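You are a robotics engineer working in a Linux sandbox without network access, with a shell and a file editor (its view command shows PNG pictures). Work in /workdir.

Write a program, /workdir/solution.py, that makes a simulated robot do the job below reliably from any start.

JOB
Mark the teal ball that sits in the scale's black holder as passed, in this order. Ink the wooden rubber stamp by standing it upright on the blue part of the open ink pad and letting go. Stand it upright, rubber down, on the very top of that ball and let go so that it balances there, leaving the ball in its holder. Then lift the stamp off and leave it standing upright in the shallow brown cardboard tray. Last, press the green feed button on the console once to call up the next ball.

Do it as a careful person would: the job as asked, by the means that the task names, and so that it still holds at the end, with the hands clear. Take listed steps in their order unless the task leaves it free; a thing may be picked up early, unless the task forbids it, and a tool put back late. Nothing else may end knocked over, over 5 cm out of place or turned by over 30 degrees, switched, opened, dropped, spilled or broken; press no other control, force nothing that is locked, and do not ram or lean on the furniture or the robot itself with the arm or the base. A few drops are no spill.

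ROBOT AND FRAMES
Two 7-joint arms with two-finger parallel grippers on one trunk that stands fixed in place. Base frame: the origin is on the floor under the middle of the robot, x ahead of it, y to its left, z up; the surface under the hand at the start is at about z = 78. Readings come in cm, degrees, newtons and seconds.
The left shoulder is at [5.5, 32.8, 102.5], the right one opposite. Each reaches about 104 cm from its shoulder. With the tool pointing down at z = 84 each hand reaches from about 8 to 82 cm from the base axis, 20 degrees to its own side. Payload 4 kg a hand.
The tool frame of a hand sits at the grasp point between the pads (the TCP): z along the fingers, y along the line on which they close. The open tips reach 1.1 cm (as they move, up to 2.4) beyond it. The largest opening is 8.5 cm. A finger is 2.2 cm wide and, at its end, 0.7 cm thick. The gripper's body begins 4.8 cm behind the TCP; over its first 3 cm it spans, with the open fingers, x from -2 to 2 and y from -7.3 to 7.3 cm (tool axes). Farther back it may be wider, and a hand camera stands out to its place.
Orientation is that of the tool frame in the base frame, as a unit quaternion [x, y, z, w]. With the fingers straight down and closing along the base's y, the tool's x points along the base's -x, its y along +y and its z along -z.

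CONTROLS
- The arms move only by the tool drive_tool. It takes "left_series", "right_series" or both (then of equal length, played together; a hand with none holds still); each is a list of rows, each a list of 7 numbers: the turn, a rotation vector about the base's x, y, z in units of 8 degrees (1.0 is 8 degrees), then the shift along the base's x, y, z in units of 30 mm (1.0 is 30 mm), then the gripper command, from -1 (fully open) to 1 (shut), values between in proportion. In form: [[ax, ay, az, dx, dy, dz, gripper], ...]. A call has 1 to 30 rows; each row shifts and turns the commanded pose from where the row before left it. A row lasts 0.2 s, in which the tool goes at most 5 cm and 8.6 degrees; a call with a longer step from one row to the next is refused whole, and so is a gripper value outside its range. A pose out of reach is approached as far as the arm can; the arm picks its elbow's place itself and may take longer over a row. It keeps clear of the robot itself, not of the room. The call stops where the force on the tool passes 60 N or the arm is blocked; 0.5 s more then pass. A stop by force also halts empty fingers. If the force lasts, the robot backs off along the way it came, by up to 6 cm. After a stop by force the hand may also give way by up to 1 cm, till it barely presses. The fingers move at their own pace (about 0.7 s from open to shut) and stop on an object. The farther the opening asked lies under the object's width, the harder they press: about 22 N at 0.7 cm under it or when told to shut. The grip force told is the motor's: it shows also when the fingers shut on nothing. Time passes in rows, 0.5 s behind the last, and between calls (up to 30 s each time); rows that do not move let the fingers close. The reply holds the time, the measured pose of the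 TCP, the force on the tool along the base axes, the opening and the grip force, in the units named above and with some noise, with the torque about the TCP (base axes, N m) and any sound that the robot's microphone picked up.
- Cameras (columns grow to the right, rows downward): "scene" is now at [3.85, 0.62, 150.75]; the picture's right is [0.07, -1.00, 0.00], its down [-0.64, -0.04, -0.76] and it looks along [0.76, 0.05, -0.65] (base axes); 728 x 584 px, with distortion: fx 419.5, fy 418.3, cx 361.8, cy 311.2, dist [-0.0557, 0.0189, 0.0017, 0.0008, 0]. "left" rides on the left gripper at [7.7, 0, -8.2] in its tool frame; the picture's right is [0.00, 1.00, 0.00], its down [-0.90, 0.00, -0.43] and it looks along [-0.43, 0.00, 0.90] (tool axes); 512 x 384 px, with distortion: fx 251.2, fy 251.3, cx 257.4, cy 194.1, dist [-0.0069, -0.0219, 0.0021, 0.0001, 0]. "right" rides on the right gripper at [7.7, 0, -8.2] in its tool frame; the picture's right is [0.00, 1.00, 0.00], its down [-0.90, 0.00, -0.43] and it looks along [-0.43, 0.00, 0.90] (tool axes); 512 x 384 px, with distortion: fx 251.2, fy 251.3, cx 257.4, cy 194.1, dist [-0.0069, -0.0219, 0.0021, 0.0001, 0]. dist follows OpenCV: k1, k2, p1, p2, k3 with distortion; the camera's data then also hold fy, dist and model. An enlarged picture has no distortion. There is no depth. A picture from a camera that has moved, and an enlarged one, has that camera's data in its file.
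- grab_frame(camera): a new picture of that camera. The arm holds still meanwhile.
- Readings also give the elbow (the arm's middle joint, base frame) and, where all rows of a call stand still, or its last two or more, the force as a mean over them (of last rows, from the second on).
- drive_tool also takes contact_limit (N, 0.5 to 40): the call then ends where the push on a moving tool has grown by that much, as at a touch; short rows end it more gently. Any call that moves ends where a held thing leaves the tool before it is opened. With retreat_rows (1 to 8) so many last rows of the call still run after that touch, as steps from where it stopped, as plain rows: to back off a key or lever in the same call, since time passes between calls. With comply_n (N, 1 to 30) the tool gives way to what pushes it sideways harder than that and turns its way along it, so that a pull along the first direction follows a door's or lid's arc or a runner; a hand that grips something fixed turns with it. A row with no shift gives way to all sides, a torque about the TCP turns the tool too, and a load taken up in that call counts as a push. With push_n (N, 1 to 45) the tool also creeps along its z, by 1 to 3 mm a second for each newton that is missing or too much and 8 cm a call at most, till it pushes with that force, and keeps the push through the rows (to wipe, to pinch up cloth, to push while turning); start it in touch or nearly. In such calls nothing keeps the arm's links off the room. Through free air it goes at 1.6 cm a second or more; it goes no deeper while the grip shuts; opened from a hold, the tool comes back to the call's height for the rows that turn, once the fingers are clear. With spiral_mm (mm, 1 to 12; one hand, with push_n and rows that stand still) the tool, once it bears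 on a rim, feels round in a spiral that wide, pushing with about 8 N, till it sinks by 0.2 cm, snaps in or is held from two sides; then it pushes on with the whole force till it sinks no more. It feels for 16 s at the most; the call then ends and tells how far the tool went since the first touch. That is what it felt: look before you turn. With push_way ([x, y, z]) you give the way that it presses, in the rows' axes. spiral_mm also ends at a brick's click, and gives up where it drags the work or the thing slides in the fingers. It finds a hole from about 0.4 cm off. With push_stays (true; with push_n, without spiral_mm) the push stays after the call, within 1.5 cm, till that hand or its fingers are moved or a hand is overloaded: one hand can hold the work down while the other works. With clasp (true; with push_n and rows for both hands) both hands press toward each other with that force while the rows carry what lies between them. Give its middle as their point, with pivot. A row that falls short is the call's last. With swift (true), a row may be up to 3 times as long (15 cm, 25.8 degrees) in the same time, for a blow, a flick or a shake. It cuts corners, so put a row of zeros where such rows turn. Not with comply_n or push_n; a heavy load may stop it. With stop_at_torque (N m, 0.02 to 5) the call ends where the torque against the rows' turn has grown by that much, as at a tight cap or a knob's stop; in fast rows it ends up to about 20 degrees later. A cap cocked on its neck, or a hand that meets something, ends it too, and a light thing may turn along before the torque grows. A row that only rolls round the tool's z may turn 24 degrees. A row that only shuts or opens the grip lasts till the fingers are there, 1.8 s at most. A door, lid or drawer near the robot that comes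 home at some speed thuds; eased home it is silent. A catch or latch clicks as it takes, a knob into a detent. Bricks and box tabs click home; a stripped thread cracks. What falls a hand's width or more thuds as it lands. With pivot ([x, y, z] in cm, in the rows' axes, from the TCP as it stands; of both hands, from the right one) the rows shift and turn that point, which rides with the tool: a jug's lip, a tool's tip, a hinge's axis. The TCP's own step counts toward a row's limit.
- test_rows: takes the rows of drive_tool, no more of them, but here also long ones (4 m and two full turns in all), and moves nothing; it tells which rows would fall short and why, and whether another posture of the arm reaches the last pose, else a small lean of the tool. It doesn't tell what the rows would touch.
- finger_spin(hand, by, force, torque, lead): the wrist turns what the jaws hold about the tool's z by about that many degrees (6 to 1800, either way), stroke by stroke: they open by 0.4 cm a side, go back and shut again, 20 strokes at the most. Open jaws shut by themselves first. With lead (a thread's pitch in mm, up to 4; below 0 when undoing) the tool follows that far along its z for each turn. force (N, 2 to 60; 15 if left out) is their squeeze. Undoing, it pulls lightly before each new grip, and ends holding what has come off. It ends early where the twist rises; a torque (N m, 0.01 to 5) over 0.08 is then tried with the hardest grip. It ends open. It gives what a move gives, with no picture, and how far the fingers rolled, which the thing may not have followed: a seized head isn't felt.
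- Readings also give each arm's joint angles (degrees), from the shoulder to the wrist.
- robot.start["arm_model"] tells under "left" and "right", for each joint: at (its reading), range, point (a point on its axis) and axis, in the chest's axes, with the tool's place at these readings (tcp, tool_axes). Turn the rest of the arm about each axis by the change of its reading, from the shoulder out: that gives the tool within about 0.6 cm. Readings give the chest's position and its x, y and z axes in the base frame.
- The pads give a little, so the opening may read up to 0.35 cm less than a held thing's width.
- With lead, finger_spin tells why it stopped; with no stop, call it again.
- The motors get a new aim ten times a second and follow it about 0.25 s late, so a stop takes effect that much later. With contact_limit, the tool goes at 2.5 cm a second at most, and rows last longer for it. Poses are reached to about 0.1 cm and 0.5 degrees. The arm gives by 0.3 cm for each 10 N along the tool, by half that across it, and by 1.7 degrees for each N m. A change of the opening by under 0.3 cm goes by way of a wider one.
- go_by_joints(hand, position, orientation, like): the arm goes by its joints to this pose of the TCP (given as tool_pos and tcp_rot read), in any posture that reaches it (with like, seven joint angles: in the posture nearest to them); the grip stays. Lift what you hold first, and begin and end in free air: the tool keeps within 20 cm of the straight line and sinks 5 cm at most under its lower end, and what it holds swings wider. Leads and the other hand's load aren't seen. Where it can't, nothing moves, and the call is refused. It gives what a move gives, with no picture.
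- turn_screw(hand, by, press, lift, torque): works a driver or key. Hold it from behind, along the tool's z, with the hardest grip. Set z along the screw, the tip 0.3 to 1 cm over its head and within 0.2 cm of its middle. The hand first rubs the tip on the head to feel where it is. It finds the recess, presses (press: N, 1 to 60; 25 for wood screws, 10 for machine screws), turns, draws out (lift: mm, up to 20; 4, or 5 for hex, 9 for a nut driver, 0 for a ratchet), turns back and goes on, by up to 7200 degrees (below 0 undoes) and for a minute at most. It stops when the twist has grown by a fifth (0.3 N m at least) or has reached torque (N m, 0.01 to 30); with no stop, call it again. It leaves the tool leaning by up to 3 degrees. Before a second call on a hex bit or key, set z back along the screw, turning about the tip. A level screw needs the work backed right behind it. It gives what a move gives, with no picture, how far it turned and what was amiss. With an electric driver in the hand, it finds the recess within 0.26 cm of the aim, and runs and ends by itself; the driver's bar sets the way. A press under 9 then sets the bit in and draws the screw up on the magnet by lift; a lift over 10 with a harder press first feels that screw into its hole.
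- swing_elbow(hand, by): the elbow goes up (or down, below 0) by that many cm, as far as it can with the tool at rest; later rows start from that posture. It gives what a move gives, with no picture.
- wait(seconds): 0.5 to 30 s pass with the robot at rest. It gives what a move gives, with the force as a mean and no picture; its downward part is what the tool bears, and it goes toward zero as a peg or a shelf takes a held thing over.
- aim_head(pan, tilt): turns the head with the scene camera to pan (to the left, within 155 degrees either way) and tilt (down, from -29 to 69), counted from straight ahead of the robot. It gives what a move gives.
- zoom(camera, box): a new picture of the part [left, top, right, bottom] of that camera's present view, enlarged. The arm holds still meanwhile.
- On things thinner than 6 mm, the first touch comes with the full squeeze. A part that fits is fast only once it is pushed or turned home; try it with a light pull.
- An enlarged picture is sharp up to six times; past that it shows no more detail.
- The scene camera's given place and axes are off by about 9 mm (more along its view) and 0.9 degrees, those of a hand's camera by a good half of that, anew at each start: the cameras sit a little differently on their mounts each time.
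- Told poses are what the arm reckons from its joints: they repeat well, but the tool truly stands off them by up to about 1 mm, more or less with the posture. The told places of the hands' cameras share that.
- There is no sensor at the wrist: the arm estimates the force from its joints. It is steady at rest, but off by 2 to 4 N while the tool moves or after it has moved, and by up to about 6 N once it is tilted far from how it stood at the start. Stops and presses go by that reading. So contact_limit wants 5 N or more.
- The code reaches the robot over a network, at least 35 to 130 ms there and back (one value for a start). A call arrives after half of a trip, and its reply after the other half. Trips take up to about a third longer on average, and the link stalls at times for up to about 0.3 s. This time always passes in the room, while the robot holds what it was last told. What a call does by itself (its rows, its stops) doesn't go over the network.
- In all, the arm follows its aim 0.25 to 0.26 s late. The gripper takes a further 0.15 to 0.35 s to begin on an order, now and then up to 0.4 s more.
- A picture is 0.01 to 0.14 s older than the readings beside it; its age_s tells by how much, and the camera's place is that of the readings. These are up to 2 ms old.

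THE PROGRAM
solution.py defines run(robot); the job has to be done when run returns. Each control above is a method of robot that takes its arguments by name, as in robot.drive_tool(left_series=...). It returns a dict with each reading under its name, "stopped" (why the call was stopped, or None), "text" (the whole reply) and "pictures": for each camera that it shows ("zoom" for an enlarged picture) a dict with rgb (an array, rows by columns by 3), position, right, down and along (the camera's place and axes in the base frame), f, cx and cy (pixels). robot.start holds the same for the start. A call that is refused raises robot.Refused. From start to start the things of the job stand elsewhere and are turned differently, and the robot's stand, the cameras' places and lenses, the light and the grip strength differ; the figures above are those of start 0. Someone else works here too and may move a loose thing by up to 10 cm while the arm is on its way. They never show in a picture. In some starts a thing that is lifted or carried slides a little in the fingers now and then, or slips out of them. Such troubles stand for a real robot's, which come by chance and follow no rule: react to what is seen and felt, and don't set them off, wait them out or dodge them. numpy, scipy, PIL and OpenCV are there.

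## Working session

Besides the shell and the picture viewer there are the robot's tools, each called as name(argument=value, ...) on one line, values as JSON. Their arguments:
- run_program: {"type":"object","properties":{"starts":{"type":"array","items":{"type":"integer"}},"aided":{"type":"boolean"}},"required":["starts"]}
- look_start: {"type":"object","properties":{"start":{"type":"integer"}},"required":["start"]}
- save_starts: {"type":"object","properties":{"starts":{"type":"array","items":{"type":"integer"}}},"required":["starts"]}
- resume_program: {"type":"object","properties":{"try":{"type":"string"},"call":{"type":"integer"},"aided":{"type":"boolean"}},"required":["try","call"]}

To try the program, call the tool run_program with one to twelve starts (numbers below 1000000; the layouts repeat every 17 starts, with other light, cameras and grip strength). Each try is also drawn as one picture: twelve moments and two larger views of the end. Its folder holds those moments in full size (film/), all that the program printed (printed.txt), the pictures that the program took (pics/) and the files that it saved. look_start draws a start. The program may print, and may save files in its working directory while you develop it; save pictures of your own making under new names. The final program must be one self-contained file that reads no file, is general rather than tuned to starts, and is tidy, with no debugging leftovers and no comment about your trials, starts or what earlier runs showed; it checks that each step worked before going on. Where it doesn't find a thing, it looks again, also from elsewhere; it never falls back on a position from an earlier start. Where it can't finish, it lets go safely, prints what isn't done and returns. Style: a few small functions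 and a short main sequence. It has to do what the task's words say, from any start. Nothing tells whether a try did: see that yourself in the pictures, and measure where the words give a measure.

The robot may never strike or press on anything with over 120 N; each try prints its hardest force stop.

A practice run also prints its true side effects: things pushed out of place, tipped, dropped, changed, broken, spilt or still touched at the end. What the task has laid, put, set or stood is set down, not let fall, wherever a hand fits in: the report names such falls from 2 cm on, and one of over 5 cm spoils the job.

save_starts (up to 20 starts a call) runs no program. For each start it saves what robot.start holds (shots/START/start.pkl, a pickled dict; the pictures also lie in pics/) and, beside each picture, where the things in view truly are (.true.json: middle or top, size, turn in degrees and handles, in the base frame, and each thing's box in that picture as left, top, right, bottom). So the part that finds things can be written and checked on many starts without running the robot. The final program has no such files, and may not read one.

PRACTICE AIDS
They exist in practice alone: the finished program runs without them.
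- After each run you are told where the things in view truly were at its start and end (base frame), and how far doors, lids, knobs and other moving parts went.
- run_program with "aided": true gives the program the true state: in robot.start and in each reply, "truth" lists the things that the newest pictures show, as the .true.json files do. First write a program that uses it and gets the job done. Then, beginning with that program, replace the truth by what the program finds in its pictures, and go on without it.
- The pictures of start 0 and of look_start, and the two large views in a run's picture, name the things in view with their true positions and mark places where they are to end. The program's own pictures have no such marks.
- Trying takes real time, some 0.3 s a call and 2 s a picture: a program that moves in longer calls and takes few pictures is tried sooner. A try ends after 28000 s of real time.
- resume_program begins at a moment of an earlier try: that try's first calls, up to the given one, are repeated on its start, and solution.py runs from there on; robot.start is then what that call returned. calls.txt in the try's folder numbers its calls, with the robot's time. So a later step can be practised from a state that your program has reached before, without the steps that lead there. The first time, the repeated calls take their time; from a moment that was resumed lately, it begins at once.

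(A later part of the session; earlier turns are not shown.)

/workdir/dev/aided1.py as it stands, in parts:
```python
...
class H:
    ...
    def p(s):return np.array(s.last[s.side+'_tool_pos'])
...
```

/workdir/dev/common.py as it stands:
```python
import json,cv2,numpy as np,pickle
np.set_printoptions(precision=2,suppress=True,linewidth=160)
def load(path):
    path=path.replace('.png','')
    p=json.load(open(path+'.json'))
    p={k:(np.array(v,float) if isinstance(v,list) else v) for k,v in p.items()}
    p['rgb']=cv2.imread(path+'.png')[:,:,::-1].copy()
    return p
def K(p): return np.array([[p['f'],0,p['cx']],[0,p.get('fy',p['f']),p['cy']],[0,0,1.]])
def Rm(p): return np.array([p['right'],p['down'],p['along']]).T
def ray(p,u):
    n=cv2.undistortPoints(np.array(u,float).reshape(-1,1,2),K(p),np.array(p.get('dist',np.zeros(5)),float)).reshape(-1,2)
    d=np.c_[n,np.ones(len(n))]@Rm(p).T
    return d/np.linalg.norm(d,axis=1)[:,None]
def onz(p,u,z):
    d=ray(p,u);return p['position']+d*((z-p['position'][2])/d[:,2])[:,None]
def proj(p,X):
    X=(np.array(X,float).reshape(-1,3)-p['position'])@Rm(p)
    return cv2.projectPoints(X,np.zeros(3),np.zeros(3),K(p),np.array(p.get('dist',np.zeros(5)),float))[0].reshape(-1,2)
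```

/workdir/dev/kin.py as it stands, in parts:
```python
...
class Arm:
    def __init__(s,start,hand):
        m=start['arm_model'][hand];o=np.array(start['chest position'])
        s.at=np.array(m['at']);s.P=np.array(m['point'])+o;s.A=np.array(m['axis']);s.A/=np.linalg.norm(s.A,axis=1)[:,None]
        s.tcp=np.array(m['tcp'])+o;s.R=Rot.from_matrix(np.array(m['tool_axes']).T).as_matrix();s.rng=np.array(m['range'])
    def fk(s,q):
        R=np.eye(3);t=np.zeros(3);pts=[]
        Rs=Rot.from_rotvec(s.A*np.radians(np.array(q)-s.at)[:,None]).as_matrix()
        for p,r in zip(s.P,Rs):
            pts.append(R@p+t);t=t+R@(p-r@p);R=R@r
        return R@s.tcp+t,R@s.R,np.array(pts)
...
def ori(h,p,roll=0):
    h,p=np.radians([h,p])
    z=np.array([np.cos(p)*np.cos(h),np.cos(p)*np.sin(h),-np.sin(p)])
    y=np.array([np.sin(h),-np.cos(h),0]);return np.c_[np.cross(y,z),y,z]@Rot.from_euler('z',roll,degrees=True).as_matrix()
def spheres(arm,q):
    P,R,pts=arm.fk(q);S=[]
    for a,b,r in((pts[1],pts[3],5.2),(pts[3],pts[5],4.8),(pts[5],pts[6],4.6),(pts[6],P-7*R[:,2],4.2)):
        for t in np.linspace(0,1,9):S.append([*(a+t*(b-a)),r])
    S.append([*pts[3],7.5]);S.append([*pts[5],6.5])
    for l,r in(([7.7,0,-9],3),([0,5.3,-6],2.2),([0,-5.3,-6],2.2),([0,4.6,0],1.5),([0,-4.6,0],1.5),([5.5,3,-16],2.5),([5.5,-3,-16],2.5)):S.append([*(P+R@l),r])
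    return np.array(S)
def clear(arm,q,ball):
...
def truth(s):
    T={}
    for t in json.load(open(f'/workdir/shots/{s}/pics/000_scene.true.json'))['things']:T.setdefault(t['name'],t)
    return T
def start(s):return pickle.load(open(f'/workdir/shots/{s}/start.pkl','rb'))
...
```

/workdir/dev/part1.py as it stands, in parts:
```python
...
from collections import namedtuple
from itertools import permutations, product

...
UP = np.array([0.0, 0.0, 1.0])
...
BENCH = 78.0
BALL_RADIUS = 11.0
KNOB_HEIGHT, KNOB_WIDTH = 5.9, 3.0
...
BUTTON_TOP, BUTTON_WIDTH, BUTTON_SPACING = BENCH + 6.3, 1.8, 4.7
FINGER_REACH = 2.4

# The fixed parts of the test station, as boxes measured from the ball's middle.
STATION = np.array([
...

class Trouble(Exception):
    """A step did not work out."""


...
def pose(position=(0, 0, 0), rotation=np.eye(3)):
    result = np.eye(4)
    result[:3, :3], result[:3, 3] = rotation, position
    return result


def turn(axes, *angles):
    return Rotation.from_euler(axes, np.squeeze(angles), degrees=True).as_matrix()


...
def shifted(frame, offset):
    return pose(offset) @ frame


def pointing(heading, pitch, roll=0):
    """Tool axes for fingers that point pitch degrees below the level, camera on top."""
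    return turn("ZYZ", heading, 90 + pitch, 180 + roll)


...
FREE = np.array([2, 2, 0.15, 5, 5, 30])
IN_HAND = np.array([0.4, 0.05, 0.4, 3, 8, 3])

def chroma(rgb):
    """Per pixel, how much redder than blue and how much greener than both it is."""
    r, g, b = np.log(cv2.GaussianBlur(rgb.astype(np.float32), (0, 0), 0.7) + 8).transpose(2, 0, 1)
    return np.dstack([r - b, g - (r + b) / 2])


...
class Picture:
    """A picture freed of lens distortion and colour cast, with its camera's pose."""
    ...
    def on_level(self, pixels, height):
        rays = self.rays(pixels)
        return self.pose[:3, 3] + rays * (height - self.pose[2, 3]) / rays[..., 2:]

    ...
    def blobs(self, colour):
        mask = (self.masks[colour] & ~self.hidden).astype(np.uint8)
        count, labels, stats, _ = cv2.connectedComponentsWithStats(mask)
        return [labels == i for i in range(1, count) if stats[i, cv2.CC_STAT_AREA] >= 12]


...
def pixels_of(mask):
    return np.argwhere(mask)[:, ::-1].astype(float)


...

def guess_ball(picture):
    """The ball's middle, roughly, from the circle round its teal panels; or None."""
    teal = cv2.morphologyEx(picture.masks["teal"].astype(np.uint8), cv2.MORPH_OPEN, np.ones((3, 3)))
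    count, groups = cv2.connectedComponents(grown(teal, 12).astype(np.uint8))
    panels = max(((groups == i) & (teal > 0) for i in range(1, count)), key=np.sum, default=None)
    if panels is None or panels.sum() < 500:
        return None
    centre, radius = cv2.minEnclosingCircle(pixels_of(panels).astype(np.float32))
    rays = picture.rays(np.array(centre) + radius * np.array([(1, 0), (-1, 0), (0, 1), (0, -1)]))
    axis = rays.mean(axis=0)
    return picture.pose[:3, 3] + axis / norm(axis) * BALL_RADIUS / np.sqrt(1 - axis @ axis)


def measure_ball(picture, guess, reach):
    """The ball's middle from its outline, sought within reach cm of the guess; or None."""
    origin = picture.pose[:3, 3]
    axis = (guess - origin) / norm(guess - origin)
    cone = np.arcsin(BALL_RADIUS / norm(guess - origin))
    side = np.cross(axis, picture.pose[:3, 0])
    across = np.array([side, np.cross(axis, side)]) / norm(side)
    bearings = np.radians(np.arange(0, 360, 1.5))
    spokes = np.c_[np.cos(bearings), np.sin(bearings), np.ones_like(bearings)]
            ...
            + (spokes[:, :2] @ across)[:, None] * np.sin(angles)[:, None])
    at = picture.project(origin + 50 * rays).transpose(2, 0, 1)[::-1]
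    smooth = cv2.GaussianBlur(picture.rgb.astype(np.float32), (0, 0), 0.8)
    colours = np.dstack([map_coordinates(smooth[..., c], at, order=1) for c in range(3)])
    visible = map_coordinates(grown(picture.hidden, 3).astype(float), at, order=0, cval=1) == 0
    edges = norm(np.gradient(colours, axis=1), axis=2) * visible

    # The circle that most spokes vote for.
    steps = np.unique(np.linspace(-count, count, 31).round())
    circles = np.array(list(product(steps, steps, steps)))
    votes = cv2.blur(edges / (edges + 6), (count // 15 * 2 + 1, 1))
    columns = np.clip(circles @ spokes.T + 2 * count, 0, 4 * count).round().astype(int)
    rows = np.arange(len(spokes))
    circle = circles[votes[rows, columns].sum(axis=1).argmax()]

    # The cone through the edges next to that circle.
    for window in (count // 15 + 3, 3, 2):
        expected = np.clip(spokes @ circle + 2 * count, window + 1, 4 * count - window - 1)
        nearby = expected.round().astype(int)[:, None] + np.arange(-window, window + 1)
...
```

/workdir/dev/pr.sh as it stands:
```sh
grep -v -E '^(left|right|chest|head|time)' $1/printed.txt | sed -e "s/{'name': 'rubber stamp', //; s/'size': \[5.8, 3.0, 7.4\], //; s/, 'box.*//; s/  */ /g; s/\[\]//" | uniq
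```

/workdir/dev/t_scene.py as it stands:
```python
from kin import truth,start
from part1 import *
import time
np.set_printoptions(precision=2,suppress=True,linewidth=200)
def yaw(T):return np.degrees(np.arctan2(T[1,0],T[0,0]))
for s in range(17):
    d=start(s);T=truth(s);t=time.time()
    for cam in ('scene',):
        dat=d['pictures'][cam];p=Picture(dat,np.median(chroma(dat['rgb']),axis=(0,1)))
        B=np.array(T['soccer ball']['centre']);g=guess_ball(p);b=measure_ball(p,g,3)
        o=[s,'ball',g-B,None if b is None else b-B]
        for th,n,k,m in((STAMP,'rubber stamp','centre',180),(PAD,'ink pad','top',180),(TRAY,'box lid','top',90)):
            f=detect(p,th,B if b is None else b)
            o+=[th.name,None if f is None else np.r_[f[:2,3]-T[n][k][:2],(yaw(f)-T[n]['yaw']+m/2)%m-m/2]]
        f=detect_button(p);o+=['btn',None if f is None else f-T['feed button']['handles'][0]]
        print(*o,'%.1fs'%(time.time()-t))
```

View /workdir/dev/a.png

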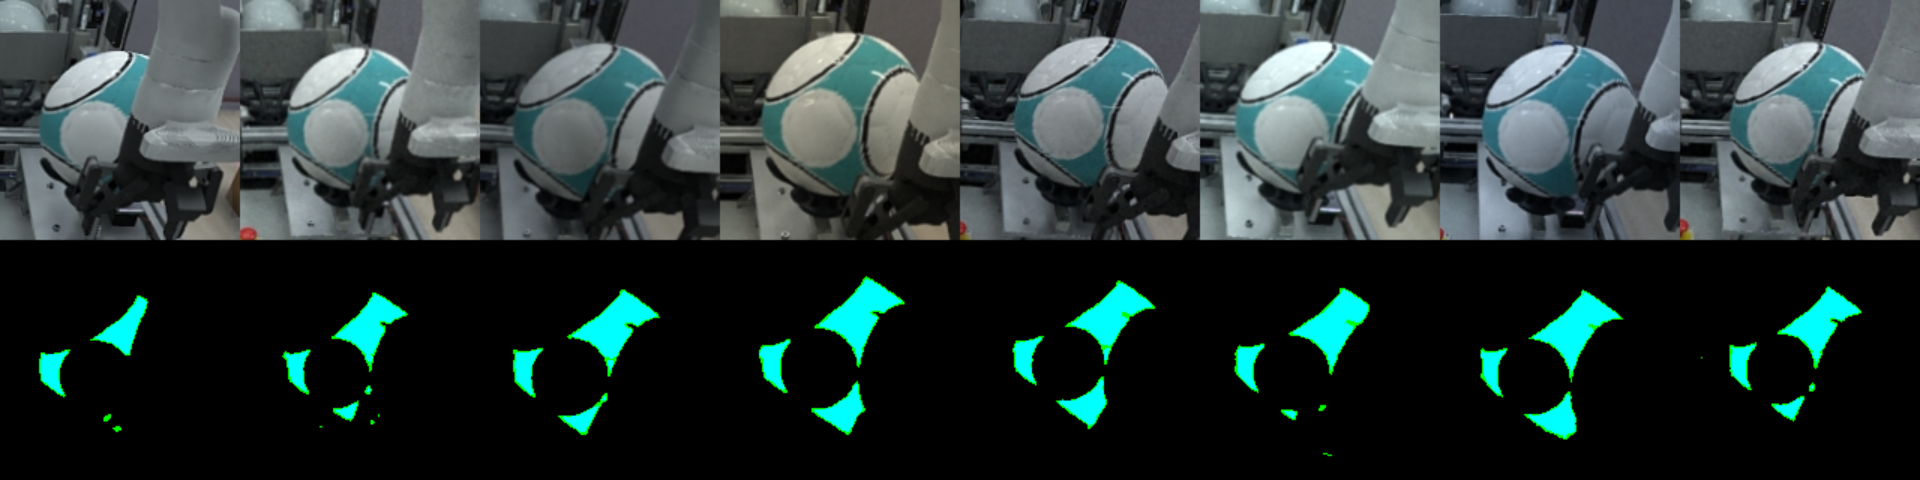

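```bash
cd /workdir/dev && python3 - <<'E'
s=open('part1.py').read()
old=s[s.index('def guess_ball'):s.index('def measure_ball')]
new='''def detect_ball(picture):
    """The middle of the teal ball that sits at the holder's height, or None."""
    teal = picture.blobs("teal")
    if sum(map(np.sum, teal)) < 300:
        return None
    spots = picture.on_level(pixels_of(np.any(teal, axis=0)), HOLDER_HEIGHT)
    ball = np.median(spots, axis=0)
    for reach in (6, 1.5):
        ball = None if ball is None else measure_ball(picture, ball, reach)
    return ball if ball is not None and abs(ball[2] - HOLDER_HEIGHT) < 4 else None


'''
s=s.replace(old,new).replace('BALL_RADIUS = 11.0','BALL_RADIUS, HOLDER_HEIGHT = 11.0, BENCH + 35')
s=s.replace('''    steps = np.unique(np.linspace(-count, count, 31).round())
    circles = np.array(list(product(steps, steps, steps)))
''','''    steps = np.unique(np.linspace(-count, count, 41).round())
    circles = np.array(list(product(steps, steps, steps[abs(steps) <= count / 3 + 1])))
''').replace("count // 15","count // 20")
open('part1.py','w').write(s)
s=open('t_scene.py').read()
s=s.replace("g=guess_ball(p);b=measure_ball(p,g,3)","b=detect_ball(p)").replace("'ball',g-B,","'ball',")
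open('t_scene.py','w').write(s)
E
python3 t_scene.py
```

```text
0 ball [1.9  0.09 1.03] stamp [2.99 0.33 0.03] ink pad [ 3.1   0.4  -0.88] tray [ 3.45  0.98 -0.66] btn [3.58 0.44 0.  ] 0.8s
1 ball [-0.57 -0.87  2.24] stamp [ 0.9  -1.18  1.56] ink pad [ 0.9  -0.74  0.33] tray [ 1.28  0.09 -0.24] btn [ 1.73 -0.57  0.  ] 0.7s
2 ball [-0.2  -0.14 -0.34] stamp [-0.26 -0.36  2.41] ink pad [-0.58 -0.46  0.66] tray [-0.39 -0.46 -0.3 ] btn [-0.98 -0.45  0.  ] 0.7s
3 ball None stamp [0.23 0.68 3.22] ink pad [-0.23  0.55  1.39] tray [-0.28  0.    0.33] btn [-1.18  0.49  0.  ] 0.7s
4 ball [ 1.03  0.2  -0.14] stamp [ 1.27  0.37 -3.02] ink pad [ 1.19  0.25 -0.84] tray [1.36 0.07 0.07] btn [1.09 0.18 0.  ] 0.8s
5 ball [ 0.88  0.39 -0.12] stamp [1.25 0.18 0.88] ink pad [ 1.01  0.18 -0.55] tray [ 1.06 -0.03  0.21] btn [0.66 0.1  0.  ] 0.8s
6 ball [ 0.97  1.2  -0.3 ] stamp [ 1.21  1.21 -2.05] ink pad [ 1.12  1.38 -0.5 ] tray [1.17 1.43 0.69] btn [0.79 1.27 0.  ] 0.6s
7 ball [-0.25 -0.97  0.79] stamp [-0.03 -1.45  1.98] ink pad [-0.11 -1.36 -0.09] tray [-0.34 -0.89  0.67] btn [-0.16 -1.01  0.  ] 0.7s
8 ball [ 0.95  0.69 -0.56] stamp [0.79 0.54 0.02] ink pad [0.59 0.38 0.27] tray [ 0.8   0.18 -0.21] btn [-0.07  0.13  0.  ] 0.7s
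9 ball [ 2.11  0.11 -1.48] stamp [ 1.58  0.7  -0.51] ink pad [ 1.2   0.55 -0.06] tray [ 2.02 -0.45  0.25] btn [ 0.87 -0.2   0.  ] 0.7s
10 ball [ 0.89 -0.9   0.73] stamp [ 1.8  -0.72  1.39] ink pad [ 1.66 -0.67 -0.25] tray [ 2.05 -0.38 -0.79] btn [ 1.82 -0.82  0.  ] 0.7s
11 ball [-0.17 -0.79  0.02] stamp [-0.02 -1.18 -0.56] ink pad [-0.19 -1.13  1.43] tray [-0.35 -1.21  0.08] btn [-0.71 -1.14  0.  ] 0.8s
12 ball [-0.14  1.22  0.16] stamp [ 0.93  1.27 -4.23] ink pad [0.72 1.44 0.67] tray [0.82 1.46 0.02] btn [0.7  1.44 0.  ] 0.8s
13 ball [0.62 0.24 0.46] stamp [1.34 0.32 2.08] ink pad [1.21 0.55 0.2 ] tray [1.55 0.87 0.39] btn [1.45 0.53 0.  ] 0.7s
14 ball [-0.56  1.35  0.27] stamp [-0.21  1.92  2.69] ink pad [-0.11  2.1  -0.41] tray [ 0.32  2.88 -0.6 ] btn [0.17 2.18 0.  ] 0.8s
15 ball [-1.35  1.8  -0.02] stamp [-1.03  1.79  0.39] ink pad [-1.4   1.92  1.25] tray [-1.52  2.16  0.74] btn [-1.59  2.08  0.  ] 0.7s
16 ball [-0.47 -0.34  1.1 ] stamp [ 0.4  -0.95 -2.68] ink pad [ 0.39 -0.82  1.5 ] tray [ 0.24 -0.65  0.42] btn [ 0.1 -0.7  0. ] 0.7s
```

```bash
cd /workdir/dev && cat > t_ball.py <<'E'
from kin import truth,start
from part1 import *
np.set_printoptions(precision=2,suppress=True,linewidth=200)
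for s in range(17):
    d=start(s);T=truth(s)
    dat=d['pictures']['scene'];p=Picture(dat,np.median(chroma(dat['rgb']),axis=(0,1)))
    B=np.array(T['soccer ball']['centre'])
    spots=p.on_level(pixels_of(np.any(p.blobs('teal'),axis=0)),113)
    c,r=cv2.minEnclosingCircle(pixels_of(np.any(p.blobs('teal'),axis=0)).astype(np.float32))
    g=np.median(spots,axis=0);g2=p.on_level(c,113)
    o=[]
    for gg in (g,g2):
        b=measure_ball(p,gg,6);o.append(None if b is None else b-B)
    print(s,B,d['right_tool_pos'],g-B,g2-B,*o)
E
python3 t_ball.py
```

```text
0 [ 79.8 -16.9 113. ] [47.23, -48.56, 112.93] [11.87 -1.54  0.  ] [ 4.75 -0.59  0.  ] [1.91 0.09 1.03] [1.89 0.09 1.03]
1 [ 69.8 -16.9 113. ] [48.5, -22.75, 112.95] [12.6  -4.28  0.  ] [ 4.76 -2.39  0.  ] [ 2.47 -1.56  1.28] [-0.6  -0.86  2.26]
2 [ 69.8 -21.9 113. ] [48.52, -22.69, 112.92] [ 8.12 -3.99  0.  ] [3.03 0.1  0.  ] [-0.27 -0.15 -0.3 ] [-0.17 -0.15 -0.35]
3 [ 74.8 -26.9 113. ] [48.54, -22.68, 112.95] [ 7.54 -1.27  0.  ] [6.67 2.61 0.  ] None [12.66 -1.9  -5.97]
4 [ 74.8 -21.9 113. ] [48.49, -22.71, 112.93] [11.22 -3.77  0.  ] [ 4.54 -0.35  0.  ] [ 5.8  -1.2  -1.67] [ 1.09  0.19 -0.17]
5 [ 74.8 -21.9 113. ] [48.54, -22.68, 112.95] [11.28 -3.46  0.  ] [4.2  0.11 0.  ] [ 0.6   0.43 -0.01] [ 0.96  0.38 -0.15]
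6 [ 69.8 -21.9 113. ] [48.55, -22.79, 112.96] [ 9.89 -2.86  0.  ] [4.65 1.39 0.  ] [ 0.95  1.2  -0.3 ] [ 1.04  1.2  -0.33]
7 [ 69.8 -16.9 113. ] [48.57, -22.7, 112.97] [ 8.7  -3.73  0.  ] [ 2.11 -2.01  0.  ] [-0.09 -1.01  0.74] [-0.3  -0.96  0.81]
8 [ 74.8 -16.9 113. ] [47.25, -48.57, 112.98] [ 6.91 -0.5   0.  ] [0.79 0.74 0.  ] [ 1.    0.69 -0.57] [ 0.95  0.7  -0.55]
9 [ 69.8 -16.9 113. ] [48.54, -22.64, 112.93] [ 6.22 -1.02  0.  ] [0.08 0.65 0.  ] [ 2.17  0.09 -1.49] [ 2.05  0.12 -1.46]
10 [ 79.8 -21.9 113. ] [48.53, -22.69, 112.94] [11.57 -4.45  0.  ] [ 4.33 -2.1   0.  ] [ 0.84 -0.91  0.75] [ 0.85 -0.89  0.74]
11 [ 79.8 -16.9 113. ] [47.23, -48.55, 112.98] [ 7.25 -2.36  0.  ] [ 1.08 -1.04  0.  ] [-0.13 -0.8   0.01] [-0.18 -0.79  0.03]
12 [ 74.8 -21.9 113. ] [48.53, -22.74, 112.92] [10.7  -2.57  0.  ] [3.66 0.96 0.  ] [-0.36  1.25  0.24] [-0.06  1.22  0.13]
13 [ 79.8 -21.9 113. ] [48.52, -22.63, 112.98] [10.08 -2.74  0.  ] [ 3.25 -0.27  0.  ] [0.51 0.24 0.51] [0.64 0.24 0.46]
14 [ 79.8 -16.9 113. ] [47.21, -48.61, 112.93] [7.53 0.02 0.  ] [0.94 1.19 0.  ] [-0.5   1.34  0.25] [-0.6   1.36  0.28]
15 [ 74.8 -21.9 113. ] [48.5, -22.65, 112.93] [ 8.59 -2.07  0.  ] [1.92 1.33 0.  ] [-1.52  1.81  0.04] [-1.22  1.79 -0.07]
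16 [ 79.8 -16.9 113. ] [47.22, -48.62, 112.98] [10.04 -2.4   0.  ] [ 2.99 -1.3   0.  ] [-0.45 -0.35  1.09] [-0.48 -0.34  1.1 ]
```

```bash
cd /workdir/dev && cat > t_cast.py <<'E'
from kin import truth,start
from part1 import *
from common import load
import glob
np.set_printoptions(precision=2,suppress=True,linewidth=200)
for s in range(17):
    d=start(s);print(s,d['right_tool_pos'][1],*[np.median(chroma(d['pictures'][c]['rgb']),axis=(0,1)) for c in ('scene','left','right')],[int(np.median(d['pictures'][c]['rgb'])) for c in ('scene','left','right')])
for f in sorted(glob.glob('../runs/003_start0/pics/*right.png')):print(f[-13:],np.median(chroma(load(f)['rgb']),axis=(0,1)),end=' | ')
E
python3 t_cast.py; cd ..; sh dev/pr.sh runs/003_start0 | grep -v stamp | cut -c1-170
```

```text
0 -48.56 [-0.06  0.03] [-0.1   0.05] [-0.04  0.05] [93, 94, 91]
1 -22.75 [-0.08  0.03] [-0.22  0.03] [-0.16  0.03] [93, 109, 100]
2 -22.69 [-0.11  0.04] [-0.11  0.05] [-0.06  0.04] [83, 97, 123]
3 -22.68 [-0.08  0.03] [-0.07  0.04] [-0.09  0.04] [94, 107, 88]
4 -22.71 [-0.09  0.03] [-0.05  0.03] [-0.02  0.01] [99, 96, 94]
5 -22.68 [-0.01  0.02] [-0.02  0.03] [-0.05  0.02] [111, 112, 111]
6 -22.79 [-0.09  0.05] [-0.    0.05] [-0.02  0.04] [121, 135, 116]
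7 -22.7 [-0.05  0.02] [-0.05  0.02] [-0.04  0.02] [101, 106, 137]
8 -48.57 [-0.09  0.01] [-0.08  0.02] [-0.01  0.03] [122, 103, 127]
9 -22.64 [-0.17  0.01] [-0.22  0.03] [-0.27  0.02] [86, 99, 108]
10 -22.69 [-0.08  0.02] [-0.06  0.03] [-0.1   0.03] [88, 80, 73]
11 -48.55 [-0.22  0.05] [-0.14  0.04] [-0.11  0.05] [110, 104, 116]
12 -22.74 [-0.06  0.04] [-0.09  0.03] [-0.12  0.03] [102, 123, 115]
13 -22.63 [0.09 0.05] [-0.02  0.05] [0.02 0.05] [82, 93, 96]
14 -48.61 [-0.14  0.04] [-0.05  0.03] [-0.11  0.04] [110, 109, 91]
15 -22.65 [-0.08  0.03] [-0.06  0.04] [-0.01  0.02] [75, 86, 95]
16 -48.62 [-0.05  0.03] [-0.07  0.04] [-0.03  0.04] [107, 103, 105]
000_right.png [-0.04  0.05] | 009_right.png [-0.08  0.04] | 012_right.png [-0.08  0.04] | 014_right.png [-0.07  0.04] | 017_right.png [-0.08  0.04] | 021_right.png [-0.08  0.05] | 023_right.png [-0.08  0.05] | 025_right.png [-0.08  0.05] | 029_right.png [-0.08  0.05] | 032_right.png [-0.07  0.05] | 035_right.png [-0.07  0.05] | 038_right.png [-0.08  0.05] | 042_right.png [-0.08  0.05] | 044_right.png [-0.07  0.05] | 046_right.png [-0.07  0.05] | 049_right.png [-0.07  0.05] | 051_right.png [-0.08  0.05] | 054_right.png [-0.08  0.04] | 056_right.png [-0.09  0.04] | 061_right.png [-0.08  0.04] | 063_right.png [-0.08  0.04] | 065_right.png [-0.08  0.04] | 068_right.png [-0.08  0.04] | 072_right.png [-0.09  0.04] | 076_right.png [-0.08  0.05] | 078_right.png [-0.07  0.05] | 083_right.png [0.09 0.06] | 086_right.png [-0.08  0.05] | 089_right.png [-0.08  0.05] | 092_right.png [-0.08  0.05] | 096_right.png [-0.07  0.05] | 098_right.png [-0.08  0.05] | park 3.2 [ 22.03 68.07 118.01] [-108. 20. -66. 69. 19. 102. -132.] el [ 1. 46. 142.] F [-2.3, 0.6, 0.3] w 8.52 0.1 
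move 5.4 [ 26.28 -48.62 112.99] [ 20. -14. 44. 100. 10. 91. -157.] el [ -3. -37. 143.] F [-1.3, -1.1, 1.7] w 8.52 0.0 
move 8.4 [ 26.33 -17.98 113. ] [ -60. -28. -55. 97. -22. 99. -176.] el [ -5. -16. 139.] F [-1.0, -2.1, 2.2] w 8.52 0.1 
move 10.2 [ 37.95 -10. 114.98] [ -97. -36. -81. 74. -37. 108. -175.] el [ 8. -8. 136.] F [-2.3, -1.3, 2.2] w 8.52 0.1 
joints 17.9 [ 41.97 -8. 115.01] [ 56. 8. 17. 81. 7. 80. -40.] el [ 10. -28. 144.] F [1.3, 0.8, 0.8] w 8.52 0.1 
cal 20.4 [ 56.77 -8.55 127.48] [ 73. 15. 25. 80. 58. 68. -84.] el [ 10. -22. 143.] F [-2.4, 0.3, 5.0] w 8.52 0.1 
cal 23.2 [ 63.24 -1.23 126.15] [ 55. 59. 33. 2. 40. 109. -88.] el [ 27. -4. 124.] F [-2.0, -1.7, 4.7] w 8.52 0.0 
cal 26.8 [ 66.22 -8.83 131.65] [ 40. 45. 18. 3. 25. 105. -27.] el [ 29. -14. 132.] F [0.3, 1.5, 3.5] w 8.52 0.1 
cal 29.8 [ 62.22 -6.75 117.06] [ 87. 44. 59. 86. 52. 51. -105.] el [ 8. -4. 132.] F [-1.8, -1.0, 4.8] w 8.52 0.0 
move 33.0 [ 45.06 -2.93 115.13] [ 65. 17. 31. 71. 0. 82. -36.] el [ 12. -22. 143.] F [-0.1, -0.1, 0.9] w 8.52 0.1 
over 36.8 [50.33 -5.42 98.06] [44. 37. 12. 67. 3. 83. 55.] el [ 25. -16. 136.] F [-1.8, -1.7, 2.0] w 8.52 0.0 
move 38.5 [50.44 -8.31 89.11] [42. 40. 13. 80. 2. 68. 56.] el [ 26. -15. 135.] F [-0.9, -0.2, 3.0] w 8.52 0.1 
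move 40.5 [50.37 -8.33 84.14] [42. 44. 12. 83. 2. 61. 55.] el [ 28. -14. 133.] F [-0.9, -2.5, 2.2] w 8.52 0.0 
grip 42.5 [50.37 -8.33 84.16] [42. 44. 12. 83. 2. 61. 55.] el [ 28. -14. 133.] F [-1.6, -2.2, 2.4] w 2.92 22.1 
move 44.3 [50.38 -8.31 90.11] [42. 39. 12. 79. 3. 69. 56.] el [ 26. -16. 135.] F [0.1, -0.6, 1.1] w 2.92 21.7 
move 48.6 [57.26 4.2 90.41] [ 38. 61. 24. 35. -28. 97. -36.] el [ 35. -11. 123.] F [-2.5, -2.3, 0.3] w 2.92 21.7 
move 50.5 [57.02 4.26 86.07] [ 40. 62. 26. 41. -30. 91. -34.] el [ 35. -10. 122.] F [-0.9, -0.5, 0.7] w 2.92 21.6 
move 53.3 [57.19 4.29 85.58] [ 40. 63. 26. 40. -30. 90. -34.] el [ 35. -9. 122.] F [-0.3, -1.2, 1.5] w 2.92 22.0 stopped in row 11 (right hand): the force on the tool cha
grip 55.3 [57.19 4.28 85.57] [ 40. 63. 26. 40. -30. 90. -34.] el [ 35. -10. 121.] F [0.0, -0.8, 1.2] w 8.48 0.0 
move 57.6 [57.07 4.21 99.49] [ 35. 62. 24. 15. -30. 113. -43.] el [ 37. -12. 122.] F [-1.5, 0.3, 0.7] w 8.48 0.0 
joints 67.0 [ 53.49 4.48 101.18] [ 65. 33. 2. 105. -92. -56. 47.] el [ 16. -12. 138.] F [-0.4, 0.8, 3.3] w 8.48 0.2 
move 69.2 [52.58 4.44 87.62] [ 66. 49. 2. 109. -80. -58. 23.] el [ 20. -4. 130.] F [-1.1, 0.9, 3.5] w 8.48 0.1 
move 71.0 [57.05 4.19 85.47] [ 62. 53. 4. 105. -76. -55. 23.] el [ 23. -4. 128.] F [-1.3, 1.3, 2.1] w 8.48 0.1 
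grip 73.0 [57.04 4.17 85.48] [ 62. 53. 4. 105. -76. -55. 23.] el [ 23. -4. 128.] F [-0.7, 1.3, 2.2] w 2.92 22.0 
move 75.6 [57.15 4.18 93.58] [ 61. 43. 3. 105. -82. -53. 35.] el [ 20. -8. 133.] F [0.5, -0.3, 1.8] w 2.92 22.0 
move 79.2 [ 59.16 -9.49 133.01] [ 51. 15. 0. 69. -118. -75. 103.] el [ 13. -25. 143.] F [-0.9, -0.8, 1.6] w 2.92 21.9 
move 82.2 [ 79.83 -16.92 132.57] [ 28. 34. 0. 41. -130. -61. 125.] el [ 27. -22. 137.] F [-0.2, -0.4, 3.1] w 2.92 21.9 
move 84.1 [ 79.72 -16.86 130.64] [ 30. 33. 3. 47. -130. -58. 122.] el [ 26. -22. 138.] F [-0.9, 0.1, 4.1] w 2.92 22.5 
move 88.5 [ 79.74 -16.81 129.99] [ 30. 33. 3. 48. -130. -57. 121.] el [ 26. -22. 138.] F [-2.5, 0.5, 4.9] w 2.92 22.4 stopped in row 18 (right hand): the force on the too
grip 90.5 [ 79.75 -16.81 129.9 ] [ 30. 33. 3. 48. -129. -57. 121.] el [ 26. -22. 138.] F [-0.6, -0.5, 3.6] w 8.52 0.1 
move 92.9 [ 73.78 -14.82 133.12] [ 35. 27. 2. 52. -127. -62. 119.] el [ 22. -23. 140.] F [0.2, 1.0, 3.5] w 8.52 0.0 
move 95.6 [ 79.83 -16.86 130. ] [ 29. 33. 1. 48. -128. -58. 121.] el [ 26. -22. 138.] F [-2.2, 0.6, 4.9] w 8.52 0.1 
grip 97.7 [ 79.83 -16.87 130.03] [ 29. 33. 1. 48. -128. -58. 121.] el [ 26. -22. 138.] F [-2.3, 1.0, 4.8] w 2.96 21.8 
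move 99.1 [ 79.79 -16.88 133.03] [ 28. 34. -1. 40. -130. -62. 126.] el [ 27. -22. 137.] F [0.0, 0.5, 2.6] w 2.96 21.5 
move 102.3 [ 59.09 -9.51 133.13] [ 51. 15. -0. 69. -117. -75. 103.] el [ 13. -25. 143.] F [-2.4, 0.3, 3.2] w 2.96 21.8 
move 107.1 [ 44.62 30.11 108.71] [ 71. 37. -8. 81. -95. -48. 74.] el [ 15. -10. 136.] F [0.1, 0.4, 0.9] w 2.96 21.5 
move 109.5 [52.99 33.97 89.55] [ 68. 59. -0. 74. -77. -40. 52.] el [ 20. 0. 124.] F [-0.3, -0.1, 2.2] w 2.96 21.8 
move 111.3 [52.86 34.07 85.02] [ 69. 64. 0. 73. -73. -40. 46.] el [ 20. 2. 121.] F [-0.6, 0.8, 0.1] w 2.96 21.6 
move 114.7 [52.82 33.93 84.52] [ 69. 64. 0. 74. -72. -40. 44.] el [ 20. 2. 121.] F [-0.3, 1.2, 1.7] w 2.96 21.6 stopped in row 13 (right hand): the force on the tool chan
grip 116.5 [52.88 33.95 84.43] [ 69. 64. 0. 73. -73. -40. 45.] el [ 20. 2. 121.] F [-0.2, 1.2, 1.3] w 8.52 0.0 
move 118.5 [48.77 32.09 86.71] [ 72. 59. -0. 82. -72. -44. 42.] el [ 18. 1. 124.] F [-1.2, 0.4, 2.4] w 8.52 0.0 
move 119.9 [48.72 32.1 98.71] [ 70. 48. -2. 80. -86. -42. 62.] el [ 17. -4. 131.] F [-0.8, 2.2, 1.4] w 8.52 0.0 
move 123.6 [ 73.06 18.49 101.18] [ 44. 62. -20. 29. -124. -65. 119.] el [ 33. -8. 123.] F [-0.3, 1.1, 2.4] w 8.52 0.1 
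grip 125.6 [ 73.05 18.49 101.07] [ 44. 62. -20. 29. -124. -65. 119.] el [ 33. -8. 122.] F [0.1, 0.5, 2.9] w 0.0 17.5 
move 127.2 [74.92 18.5 88.8 ] [ 43. 69. -16. 36. -121. -53. 108.] el [ 35. -7. 118.] F [-0.8, 0.6, 2.3] w 0.0 17.7 
move 134.0 [74.84 18.52 86.49] [ 43. 70. -16. 38. -120. -52. 106.] el [ 35. -6. 117.] F [0.2, -0.7, 4.9] w 0.0 12.8 
move 136.2 [74.83 18.51 86.26] [ 43. 70. -15. 38. -119. -51. 105.] el [ 35. -6. 117.] F [-2.2, -2.0, 10.8] w 0.0 11.9 [('heard', 'click, thud')]
heard: click, thud
move 138.4 [75.03 18.36 94.28] [ 43. 66. -17. 32. -124. -58. 115.] el [ 34. -7. 120.] F [-0.4, 0.8, 2.7] w 0.0 18.3 
```

```bash
cd /workdir/dev && python3 - <<'E'
s=open('part1.py').read()
a=s.index('# The fixed parts of the test station');b=s.index('class Trouble')
s=s[:a]+'''# What the arm must keep clear of, as boxes. The station's are measured from the ball's middle.
POST = np.array([-35.5, -15.0])
STATION = np.array([
    [(-37.5, -17.0, -120), (-33.0, -13.0, 100)],    # guard post
    [(-35.0, -16.0, -120), (100.0, -14.5, 100)],    # guard pane
    [(-8.0, -11.0, -120), (100.0, 10.0, -16)],      # scale and its display
    [(-9.0, -9.0, -120), (100.0, 9.0, -8)],         # ball holder
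    [(-8.5, 13.0, -120), (100.0, 47.0, -29)],       # console
    [(1.0, 15.0, -120), (5.0, 20.0, -25.5)],        # emergency stop
    [(20.0, -17.0, -120), (100.0, 90.0, 100)],      # ball feeder
])
BENCH_AND_ROBOT = np.array([
    [(-100, -100, 0), (200, 100, BENCH)],
    [(-8, -4, 0), (2, 4, 150)],                     # mast
    [(-8, -9, 142), (7, 9, 165)],                   # head
    [(-5, 26, 0), (12, 90, 150)],                   # parked left arm
    [(0, 52, 0), (31, 90, 150)],
])
PARKED = (22, 68, 118)

# Spheres that cover the hand and the wrist, in the tool frame: middle and radius.
HAND = np.array([
    (0, 4.6, 0, 1.5), (0, -4.6, 0, 1.5), (0, 5.3, -6, 2.2), (0, -5.3, -6, 2.2),
    (0, 0, -10, 4.2), (0, 0, -15, 4.6), (0, 0, -21, 4.7), (0, 0, -26, 4.7), (0, 0, -31, 6),
    (7.7, 0, -9.5, 3), (5.5, 3, -16, 2.5), (5.5, -3, -16, 2.5),
])


'''+s[b:]
open('part1.py','w').write(s)
E
cat > part2.py <<'E'


# ------------------------------------------------------------------- planning

def spin(axis, angles):
    """Turns about one axis, for an array of angles of any shape."""
    return turn(axis, np.reshape(angles, (-1, 1))).reshape(np.shape(angles) + (3, 3))


def link_axes(joints):
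    """The axes of the arm's seven links, for any number of postures."""
    angles = np.moveaxis(joints * (1, 1, -1, 1, -1, 1, -1), -1, 0)
    return list(accumulate(map(spin, "zyzyzyz", angles), np.matmul))


class Planner:
    """The right arm's kinematics, and postures and routes that keep it clear of the room."""

    def __init__(self, start):
        model = start["arm_model"]["right"]
        points = np.array(model["point"] + [model["tcp"]]) + start["chest position"]
        axes = link_axes(np.array(model["at"]))
        self.shoulder = np.r_[points[0, :2], points[1, 2]]
        links = np.diff([self.shoulder, *points[[2, 3, 5, 7]]], axis=0)
        self.links = [link @ axes[i] for i, link in zip((1, 2, 3, 6), links)]
        self.limits = np.array(model["range"]).T
        self.ball = None
        self.random = np.random.default_rng(0)

    def bearing(self, point):
        return np.degrees(np.arctan2(*(point - self.shoulder)[1::-1]))

    def forward(self, joints):
        """Elbow, wrist, tool position and tool axes."""
        axes = link_axes(joints)
        elbow = self.shoulder + axes[1] @ self.links[0] + axes[2] @ self.links[1]
        wrist = elbow + axes[3] @ self.links[2]
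        return elbow, wrist, wrist + axes[6] @ self.links[3], axes[6] * (-1, -1, 1)

    def postures(self, tools):
        """Joint angles for tool poses: three places of the elbow, two flips of the wrist."""
        hand = tools[..., :3, :3] * (-1, -1, 1)
        reach = tools[..., :3, 3] - hand @ self.links[3] - self.shoulder
        bends, found = np.arange(180.0, -1, -1), []
        for swivel in (-30, 0, 30):
            arm = self.links[1] + spin("y", bends) @ self.links[2]
            arm = self.links[0] + arm @ spin("z", swivel)
            x, y, z, bend = (np.interp(norm(reach, axis=-1), norm(arm, axis=1), values)
                             for values in (*arm.T, bends))
            out = np.sqrt(np.maximum((reach[..., :2] ** 2).sum(axis=-1) - y ** 2, 0))
            first = np.degrees(np.arctan2(reach[..., 1], reach[..., 0]) - np.arctan2(y, out))
            second = np.degrees(np.arctan2(out, reach[..., 2]) - np.arctan2(x, z))
            joints = np.stack([first, second, swivel + 0 * bend, bend * (out > 0), x, x, x], -1)
            rest = link_axes(joints)[3].swapaxes(-1, -2) @ hand
            joints[..., 4] = -np.degrees(np.arctan2(rest[..., 1, 2], rest[..., 0, 2]))
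            joints[..., 5] = np.degrees(np.arccos(np.clip(rest[..., 2, 2], -1, 1)))
            joints[..., 6] = -np.degrees(np.arctan2(rest[..., 2, 1], -rest[..., 2, 0]))
            found += [joints, joints * (1, 1, 1, 1, 1, -1, 1) + (0, 0, 0, 0, 180, 0, 180)]
        return (np.array(found) + 180) % 360 - 180

    def gaps(self, joints, spheres=HAND):
        """The arm's distance from each obstacle."""
        elbow, wrist, tcp, axes = (a[..., None, :] for a in self.forward(joints))
        centres = np.concatenate([
            self.shoulder + np.array([[0.5], [0.75], [1.0]]) * (elbow - self.shoulder),
            elbow + np.array([[0.25], [0.5], [0.75]]) * (wrist - elbow),
            tcp + spheres[:, :3] @ axes[..., 0, :].swapaxes(-1, -2)], axis=-2)
        radii = np.r_[5.2, 5.2, 7.5, 5, 4.8, 4.8, spheres[:, 3]]
        distances = [norm(centres - self.ball, axis=-1) - BALL_RADIUS]
        for low, high in (*(STATION + self.ball), *BENCH_AND_ROBOT):
            distances.append(norm(centres - np.clip(centres, low, high), axis=-1))
        return np.stack([(d - radii).min(axis=-1) for d in distances], axis=-1)

    def judge(self, ways, now):
        """For each way, a row of tool poses, its cost and the best posture to begin it in."""
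        joints = self.postures(np.array(ways))
        slack = np.concatenate([joints - self.limits[0], self.limits[1] - joints,
                                abs(joints[..., [3, 5]]) - 12], axis=-1)
        room = np.concatenate([self.gaps(joints), slack / 4], axis=-1).min(axis=2)
        costs = (np.maximum(7 - room, 0) ** 2).sum(axis=-1)
        costs += abs(joints[:, :, 0] - now).max(axis=-1) / 20
        costs[(room.min(axis=-1) < 0.7) | (np.ptp(joints, axis=2).max(axis=-1) > 90)] = np.inf
        return costs.min(axis=0), joints[costs.argmin(axis=0), np.arange(len(ways)), 0]

    def route(self, start, goal, spheres):
        """Postures from start to goal: the straight way, or else a detour that stays clear."""
        shares = np.linspace(0, 1, 31)[:, None]
        straight = start + shares * (goal - start)
        bulge = np.minimum(1, np.minimum(shares, 1 - shares) * 3)
        wanted = np.full(1 + len(STATION) + len(BENCH_AND_ROBOT), 5.0)
        wanted[1 + len(STATION)] = 11
        wanted = np.minimum(wanted, self.gaps(straight[[0, -1]], spheres).min(axis=0) - 0.3)
        detours = np.zeros((1, 7))
        for spread in (30, 30, 20, 10, 5, 0):
            routes = np.clip(straight + detours[:, None] * bulge, *self.limits)
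            lack = np.maximum(wanted - self.gaps(routes, spheres), 0).max(axis=-1)
            best = (lack.sum(axis=1) + norm(detours, axis=1) / 30).argmin()
            if lack[best].max() == 0 and (len(detours) == 1 or spread <= 10):
                break
            steps = self.random.normal(size=(150, 7)) * (self.random.random((150, 7)) < 0.5)
            detours = detours[best] + spread * np.vstack([np.zeros(7), steps])
        if (lack[best].max() > max(wanted.min(), 0) / 2):
            raise Trouble("there is no clear way for the arm")
        return routes[best]
E
sed -i 's/from itertools import permutations, product/from itertools import accumulate, product/' part1.py
python3 - <<'E'
s=open('part1.py').read()
s=s.replace('''def turn(axes, *angles):
    return Rotation.from_euler(axes, np.squeeze(angles), degrees=True).as_matrix()''','''def turn(axes, angles):
    return Rotation.from_euler(axes, angles, degrees=True).as_matrix()''').replace('turn("ZYZ", heading, 90 + pitch, 180 + roll)','turn("ZYZ", (heading, 90 + pitch, 180 + roll))')
open('part1.py','w').write(s)
E
cat part1.py part2.py > p12.py; cat > t_kin.py <<'E'
from kin import truth,start,Arm,ori
from p12 import *
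import time
np.set_printoptions(precision=2,suppress=True,linewidth=200)
print(abs(pointing(30,25,10)-ori(30,25,10)).max())
for s in (0,1):
    d=start(s);P=Planner(d);A=Arm(d,'right');print(P.links)
    P.ball=np.array(truth(s)['soccer ball']['centre'])
    for q in ([30,33,3,48,-130,-57,121],[42,44,12,83,2,61,55],[-97,-36,-81,74,-37,108,-175]):
        q=np.array(q,float);e,w,t,R=P.forward(q);p,RR,pts=A.fk(q);print(t,t-p,abs(R-RR).max(),e-pts[3])
        Q=P.postures(pose(t,R)[None]);print(Q[:,0].round(0),abs(P.forward(Q)[2]-t).max(),abs(P.forward(Q)[3]-R).max())
    print(P.gaps(np.array(d['right_joint angles'])))
E
python3 t_kin.py
```

```text
1.942890293094024e-16
[array([-0.  , -1.17, 21.04]), array([ 0.  ,  0.64, 21.04]), array([-0.  ,  0.65, 31.44]), array([ 0.01, -0.02, 30.95])]
[ 79.76 -16.1  129.42] [-0.03  0.02 -0.04] 9.764031190477789e-05 [-0.  0. -0.]
[[  17.   36.  -30.   47.   74.   66.  -65.]
 [  17.   36.  -30.   47. -106.  -66.  115.]
 [  29.   33.    0.   48.   52.   58.  -60.]
 [  29.   33.    0.   48. -128.  -58.  120.]
 [  42.   34.   30.   49.   29.   52.  -51.]
 [  42.   34.   30.   49. -151.  -52.  129.]] 0.000667719681942458 9.43689570931383e-16
[50.1  -8.29 83.91] [ 0.04 -0.02  0.01] 0.00013814239937839923 [-0.  0. -0.]
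[[  19.   48.  -30.   82.   33.   68.   31.]
 [  19.   48.  -30.   82. -147.  -68. -149.]
 [  35.   44.    0.   83.   11.   62.   48.]
 [  35.   44.    0.   83. -169.  -62. -132.]
 [  52.   46.   30.   83.  -12.   62.   66.]
 [  52.   46.   30.   83.  168.  -62. -114.]] 0.0007806383840929243 7.658804146437603e-16
[ 38.02 -10.04 114.63] [ 0.01 -0.   -0.  ] 0.00018558823459669232 [-0.  0.  0.]
[[  14.   13.  -30.   75.    7.   94.  138.]
 [  14.   13.  -30.   75. -173.  -94.  -42.]
 [  36.   11.    0.   76.    1.   94.  144.]
 [  36.   11.    0.   76. -179.  -94.  -36.]
 [  59.   12.   30.   76.   -5.   94.  150.]
 [  59.   12.   30.   76.  175.  -94.  -30.]] 0.0008028309223107044 7.28583859910259e-16
[29.17  4.99  7.13 31.94 29.29 53.51 58.07 48.59 33.42 25.03 18.58 49.96 75.16]
[array([-0.  , -1.17, 21.04]), array([ 0.  ,  0.63, 21.04]), array([-0.  ,  0.66, 31.44]), array([-0.01, -0.02, 30.95])]
[ 79.77 -16.09 129.42] [-0.02  0.   -0.02] 0.0001472981455276079 [ 0. -0.  0.]
[[  17.   36.  -30.   47.   74.   66.  -65.]
 [  17.   36.  -30.   47. -106.  -66.  115.]
 [  29.   33.    0.   48.   52.   58.  -60.]
 [  29.   33.    0.   48. -128.  -58.  120.]
 [  42.   34.   30.   49.   29.   52.  -51.]
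 [  42.   34.   30.   49. -151.  -52.  129.]] 0.000666299050891439 7.216449660063518e-16
[50.11 -8.26 83.89] [ 0.05 -0.01  0.  ] 0.0001281227836355198 [ 0. -0.  0.]
[[  19.   48.  -30.   82.   33.   68.   31.]
 [  19.   48.  -30.   82. -147.  -68. -149.]
 [  35.   44.    0.   83.   11.   62.   48.]
 [  35.   44.    0.   83. -169.  -62. -132.]
 [  52.   46.   30.   83.  -12.   62.   66.]
 [  52.   46.   30.   83.  168.  -62. -114.]] 0.0007807591806567871 1.1483869410966463e-15
[ 38.01 -10.02 114.61] [-0.   -0.   -0.01] 0.00013415377295268463 [ 0. -0.  0.]
[[  14.   13.  -30.   75.    7.   94.  138.]
 [  14.   13.  -30.   75. -173.  -94.  -42.]
 [  36.   11.    0.   76.    1.   94.  144.]
 [  36.   11.    0.   76. -179.  -94.  -36.]
 [  59.   12.   30.   76.   -5.   94.  150.]
 [  59.   12.   30.   76.  175.  -94.  -30.]] 0.0008023641895817946 8.187894806610529e-16
[ 8.82  0.17  1.17 19.24 13.12 33.18 36.01 35.27 33.43 20.29 13.4  45.89 69.41]
```

```bash
cd /workdir/dev && python3 - <<'E'
s=open('part2.py').read()
a=s.index('    def route(')
s=s[:a]+'''    def route(self, start, goal, spheres):
        """Postures from start to goal: the straight way, or else a detour that stays clear."""
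        shares = np.linspace(0, 1, 31)[:, None]
        straight = start + shares * (goal - start)
        bulge = np.minimum(1, np.minimum(shares, 1 - shares) * 3)
        first, last = self.gaps(straight[[0, -1]], spheres) - 0.3
        wanted = np.minimum(first + 15 * shares, last + 15 * (1 - shares))
        wanted = np.minimum(wanted, [4] + [4] * len(STATION) + [13, 4, 4, 4, 4])
        detours = np.zeros((1, 7))
        for spread in (30, 30, 20, 20, 10, 5, 0):
            routes = np.clip(straight + detours[:, None] * bulge, *self.limits)
            gaps = self.gaps(routes, spheres)
            lack = np.maximum(wanted - gaps, 0).max(axis=-1).sum(axis=-1)
            best = (lack + norm(detours, axis=1) / 30).argmin()
            if lack[best] < 0.3 and (len(detours) == 1 or spread < 20):
                break
            steps = self.random.normal(size=(120, 7)) * (self.random.random((120, 7)) < 0.5)
            detours = detours[best] + spread * np.vstack([np.zeros(7), steps])
        if (gaps[best] < np.minimum(wanted - 1.5, wanted / 2)).any():
            raise Trouble("there is no clear way for the arm")
        return routes[best]


def entry(tool, distance=10):
    """Where the tool stands before it closes in on a pose, and after it has left it."""
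    way = tool[:3, 2] - UP
    return shifted(tool, -distance * way / norm(way))


def way_in(tool):
    return [entry(tool), entry(tool, 5), tool]


def way_over_ball(tool):
    """A level way in, from far enough back for the camera to see the ball's outline."""
    ahead = tool[:3, 2] * (1, 1, 0) / norm(tool[:2, 2])
    return [shifted(tool, 4 * UP - 20 * ahead), shifted(tool, 2.5 * UP), entry(tool), tool]


def viewpoint(point, axes, distance):
    """The tool pose from which the hand's camera sees a point above the fingers."""
    return pose(point - axes @ (np.array([7.7, 0, -8.2]) + distance * SIGHT_LINE), axes)
'''
open('part2.py','w').write(s)
s=open('part1.py').read()
s=s.replace("FINGER_REACH = 2.4\n","FINGER_REACH = 2.4\nSIGHT_LINE = np.array([-0.27, 0, 0.96])\n")
s=s.replace("IN_HAND = np.array([0.4, 0.05, 0.4, 3, 8, 3])","IN_HAND = np.array([0.4, 0.15, 0.4, 3, 8, 3])")
open('part1.py','w').write(s)
E
cat part1.py part2.py > p12.py; cat > t_views.py <<'E'
from kin import truth,start
from p12 import *
import time
np.set_printoptions(precision=1,suppress=True,linewidth=200)
P=Planner(start(0));now=np.array([50,10,0,80,0,80,0.])
H=range(-70,1,10)
for pitch,roll,dist in product((5,20,35,50),(-50,0,50),(30,42)):
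    C=[]
    for bx,by in product((69.8,74.8,79.8),(-16.9,-21.9,-26.9)):
        P.ball=np.array([bx,by,113])
        c,q=P.judge([[viewpoint(P.ball,pointing(P.bearing(P.ball)+h,pitch,roll),dist)] for h in H],now);C.append(c)
    print(pitch,roll,dist,np.max(C,axis=0).round(0))
print('ball place')
for pitch in (10,15,20,25,30,35,40):
    C=[]
    for bx,by in product((69.8,74.8,79.8),(-16.9,-21.9,-26.9)):
        P.ball=np.array([bx,by,113])
        c,q=P.judge([way_over_ball(pose(P.ball+16.9*UP,pointing(P.bearing(P.ball)+h,pitch))) for h in H],now);C.append(c)
    print(pitch,np.max(C,axis=0).round(0),np.min(C,axis=1).round(0))
E
python3 t_views.py
```

```text
5 -50 30 [inf  7. 11. 15.  7. 30. inf inf]
5 -50 42 [inf inf 56. inf 45. 56. inf inf]
5 0 30 [inf 10. 14. 17. 10. 32. inf inf]
5 0 42 [inf 60. 82. 47. 45. 44. inf inf]
5 50 30 [inf 14. 17. 19. 12. 35. inf inf]
5 50 42 [inf inf inf 54. 54. 46. inf inf]
20 -50 30 [inf 34. 11.  4.  4.  4. 16. inf]
20 -50 42 [inf inf 51. 24. 27. 43.  6. 63.]
20 0 30 [inf 29. 13.  6.  5.  6. 19. inf]
20 0 42 [inf inf inf 27. 39. 44. 27. inf]
20 50 30 [inf 23. 17.  8.  7.  7. 57. inf]
20 50 42 [inf inf inf 38. 50. 33. inf inf]
35 -50 30 [inf inf  8.  3.  3.  2.  5. inf]
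35 -50 42 [inf inf inf 15.  4.  3.  2. 38.]
35 0 30 [inf inf  8.  4.  4.  3.  9. inf]
35 0 42 [inf inf inf 12.  4.  3. 11. inf]
35 50 30 [inf inf  8.  7.  6.  6. 28. inf]
35 50 42 [inf inf inf 14.  7. 11. inf inf]
50 -50 30 [inf inf inf inf  6.  2. 15. inf]
50 -50 42 [inf inf inf inf inf inf 19. inf]
50 0 30 [inf inf inf inf  6.  2. 17. inf]
50 0 42 [inf inf inf inf inf inf 42. inf]
50 50 30 [inf inf inf inf  7.  4. 28. inf]
50 50 42 [inf inf inf inf inf 32. 70. inf]
ball place
10 [inf inf 27. 11. 10. 13. 60. inf] [10.  9.  9.  9.  9.  9.  9.  9.  9.]
15 [inf inf inf 10.  9. 14. 60. inf] [9. 9. 8. 8. 8. 8. 8. 8. 8.]
20 [inf inf inf 13.  8. 14. 51. inf] [8. 8. 8. 8. 8. 8. 8. 8. 8.]
25 [inf inf inf inf  8.  9. 36. inf] [8. 8. 7. 8. 7. 7. 7. 7. 7.]
30 [inf inf inf inf 29.  8. 26. inf] [8. 7. 7. 7. 7. 6. 7. 6. 6.]
35 [inf inf inf inf inf 41. 25. inf] [ 7.  7.  6.  7.  6.  6. 17.  8.  7.]
40 [inf inf inf inf inf inf inf inf] [ 8.  7.  6. 21.  8.  7. inf inf 58.]
```

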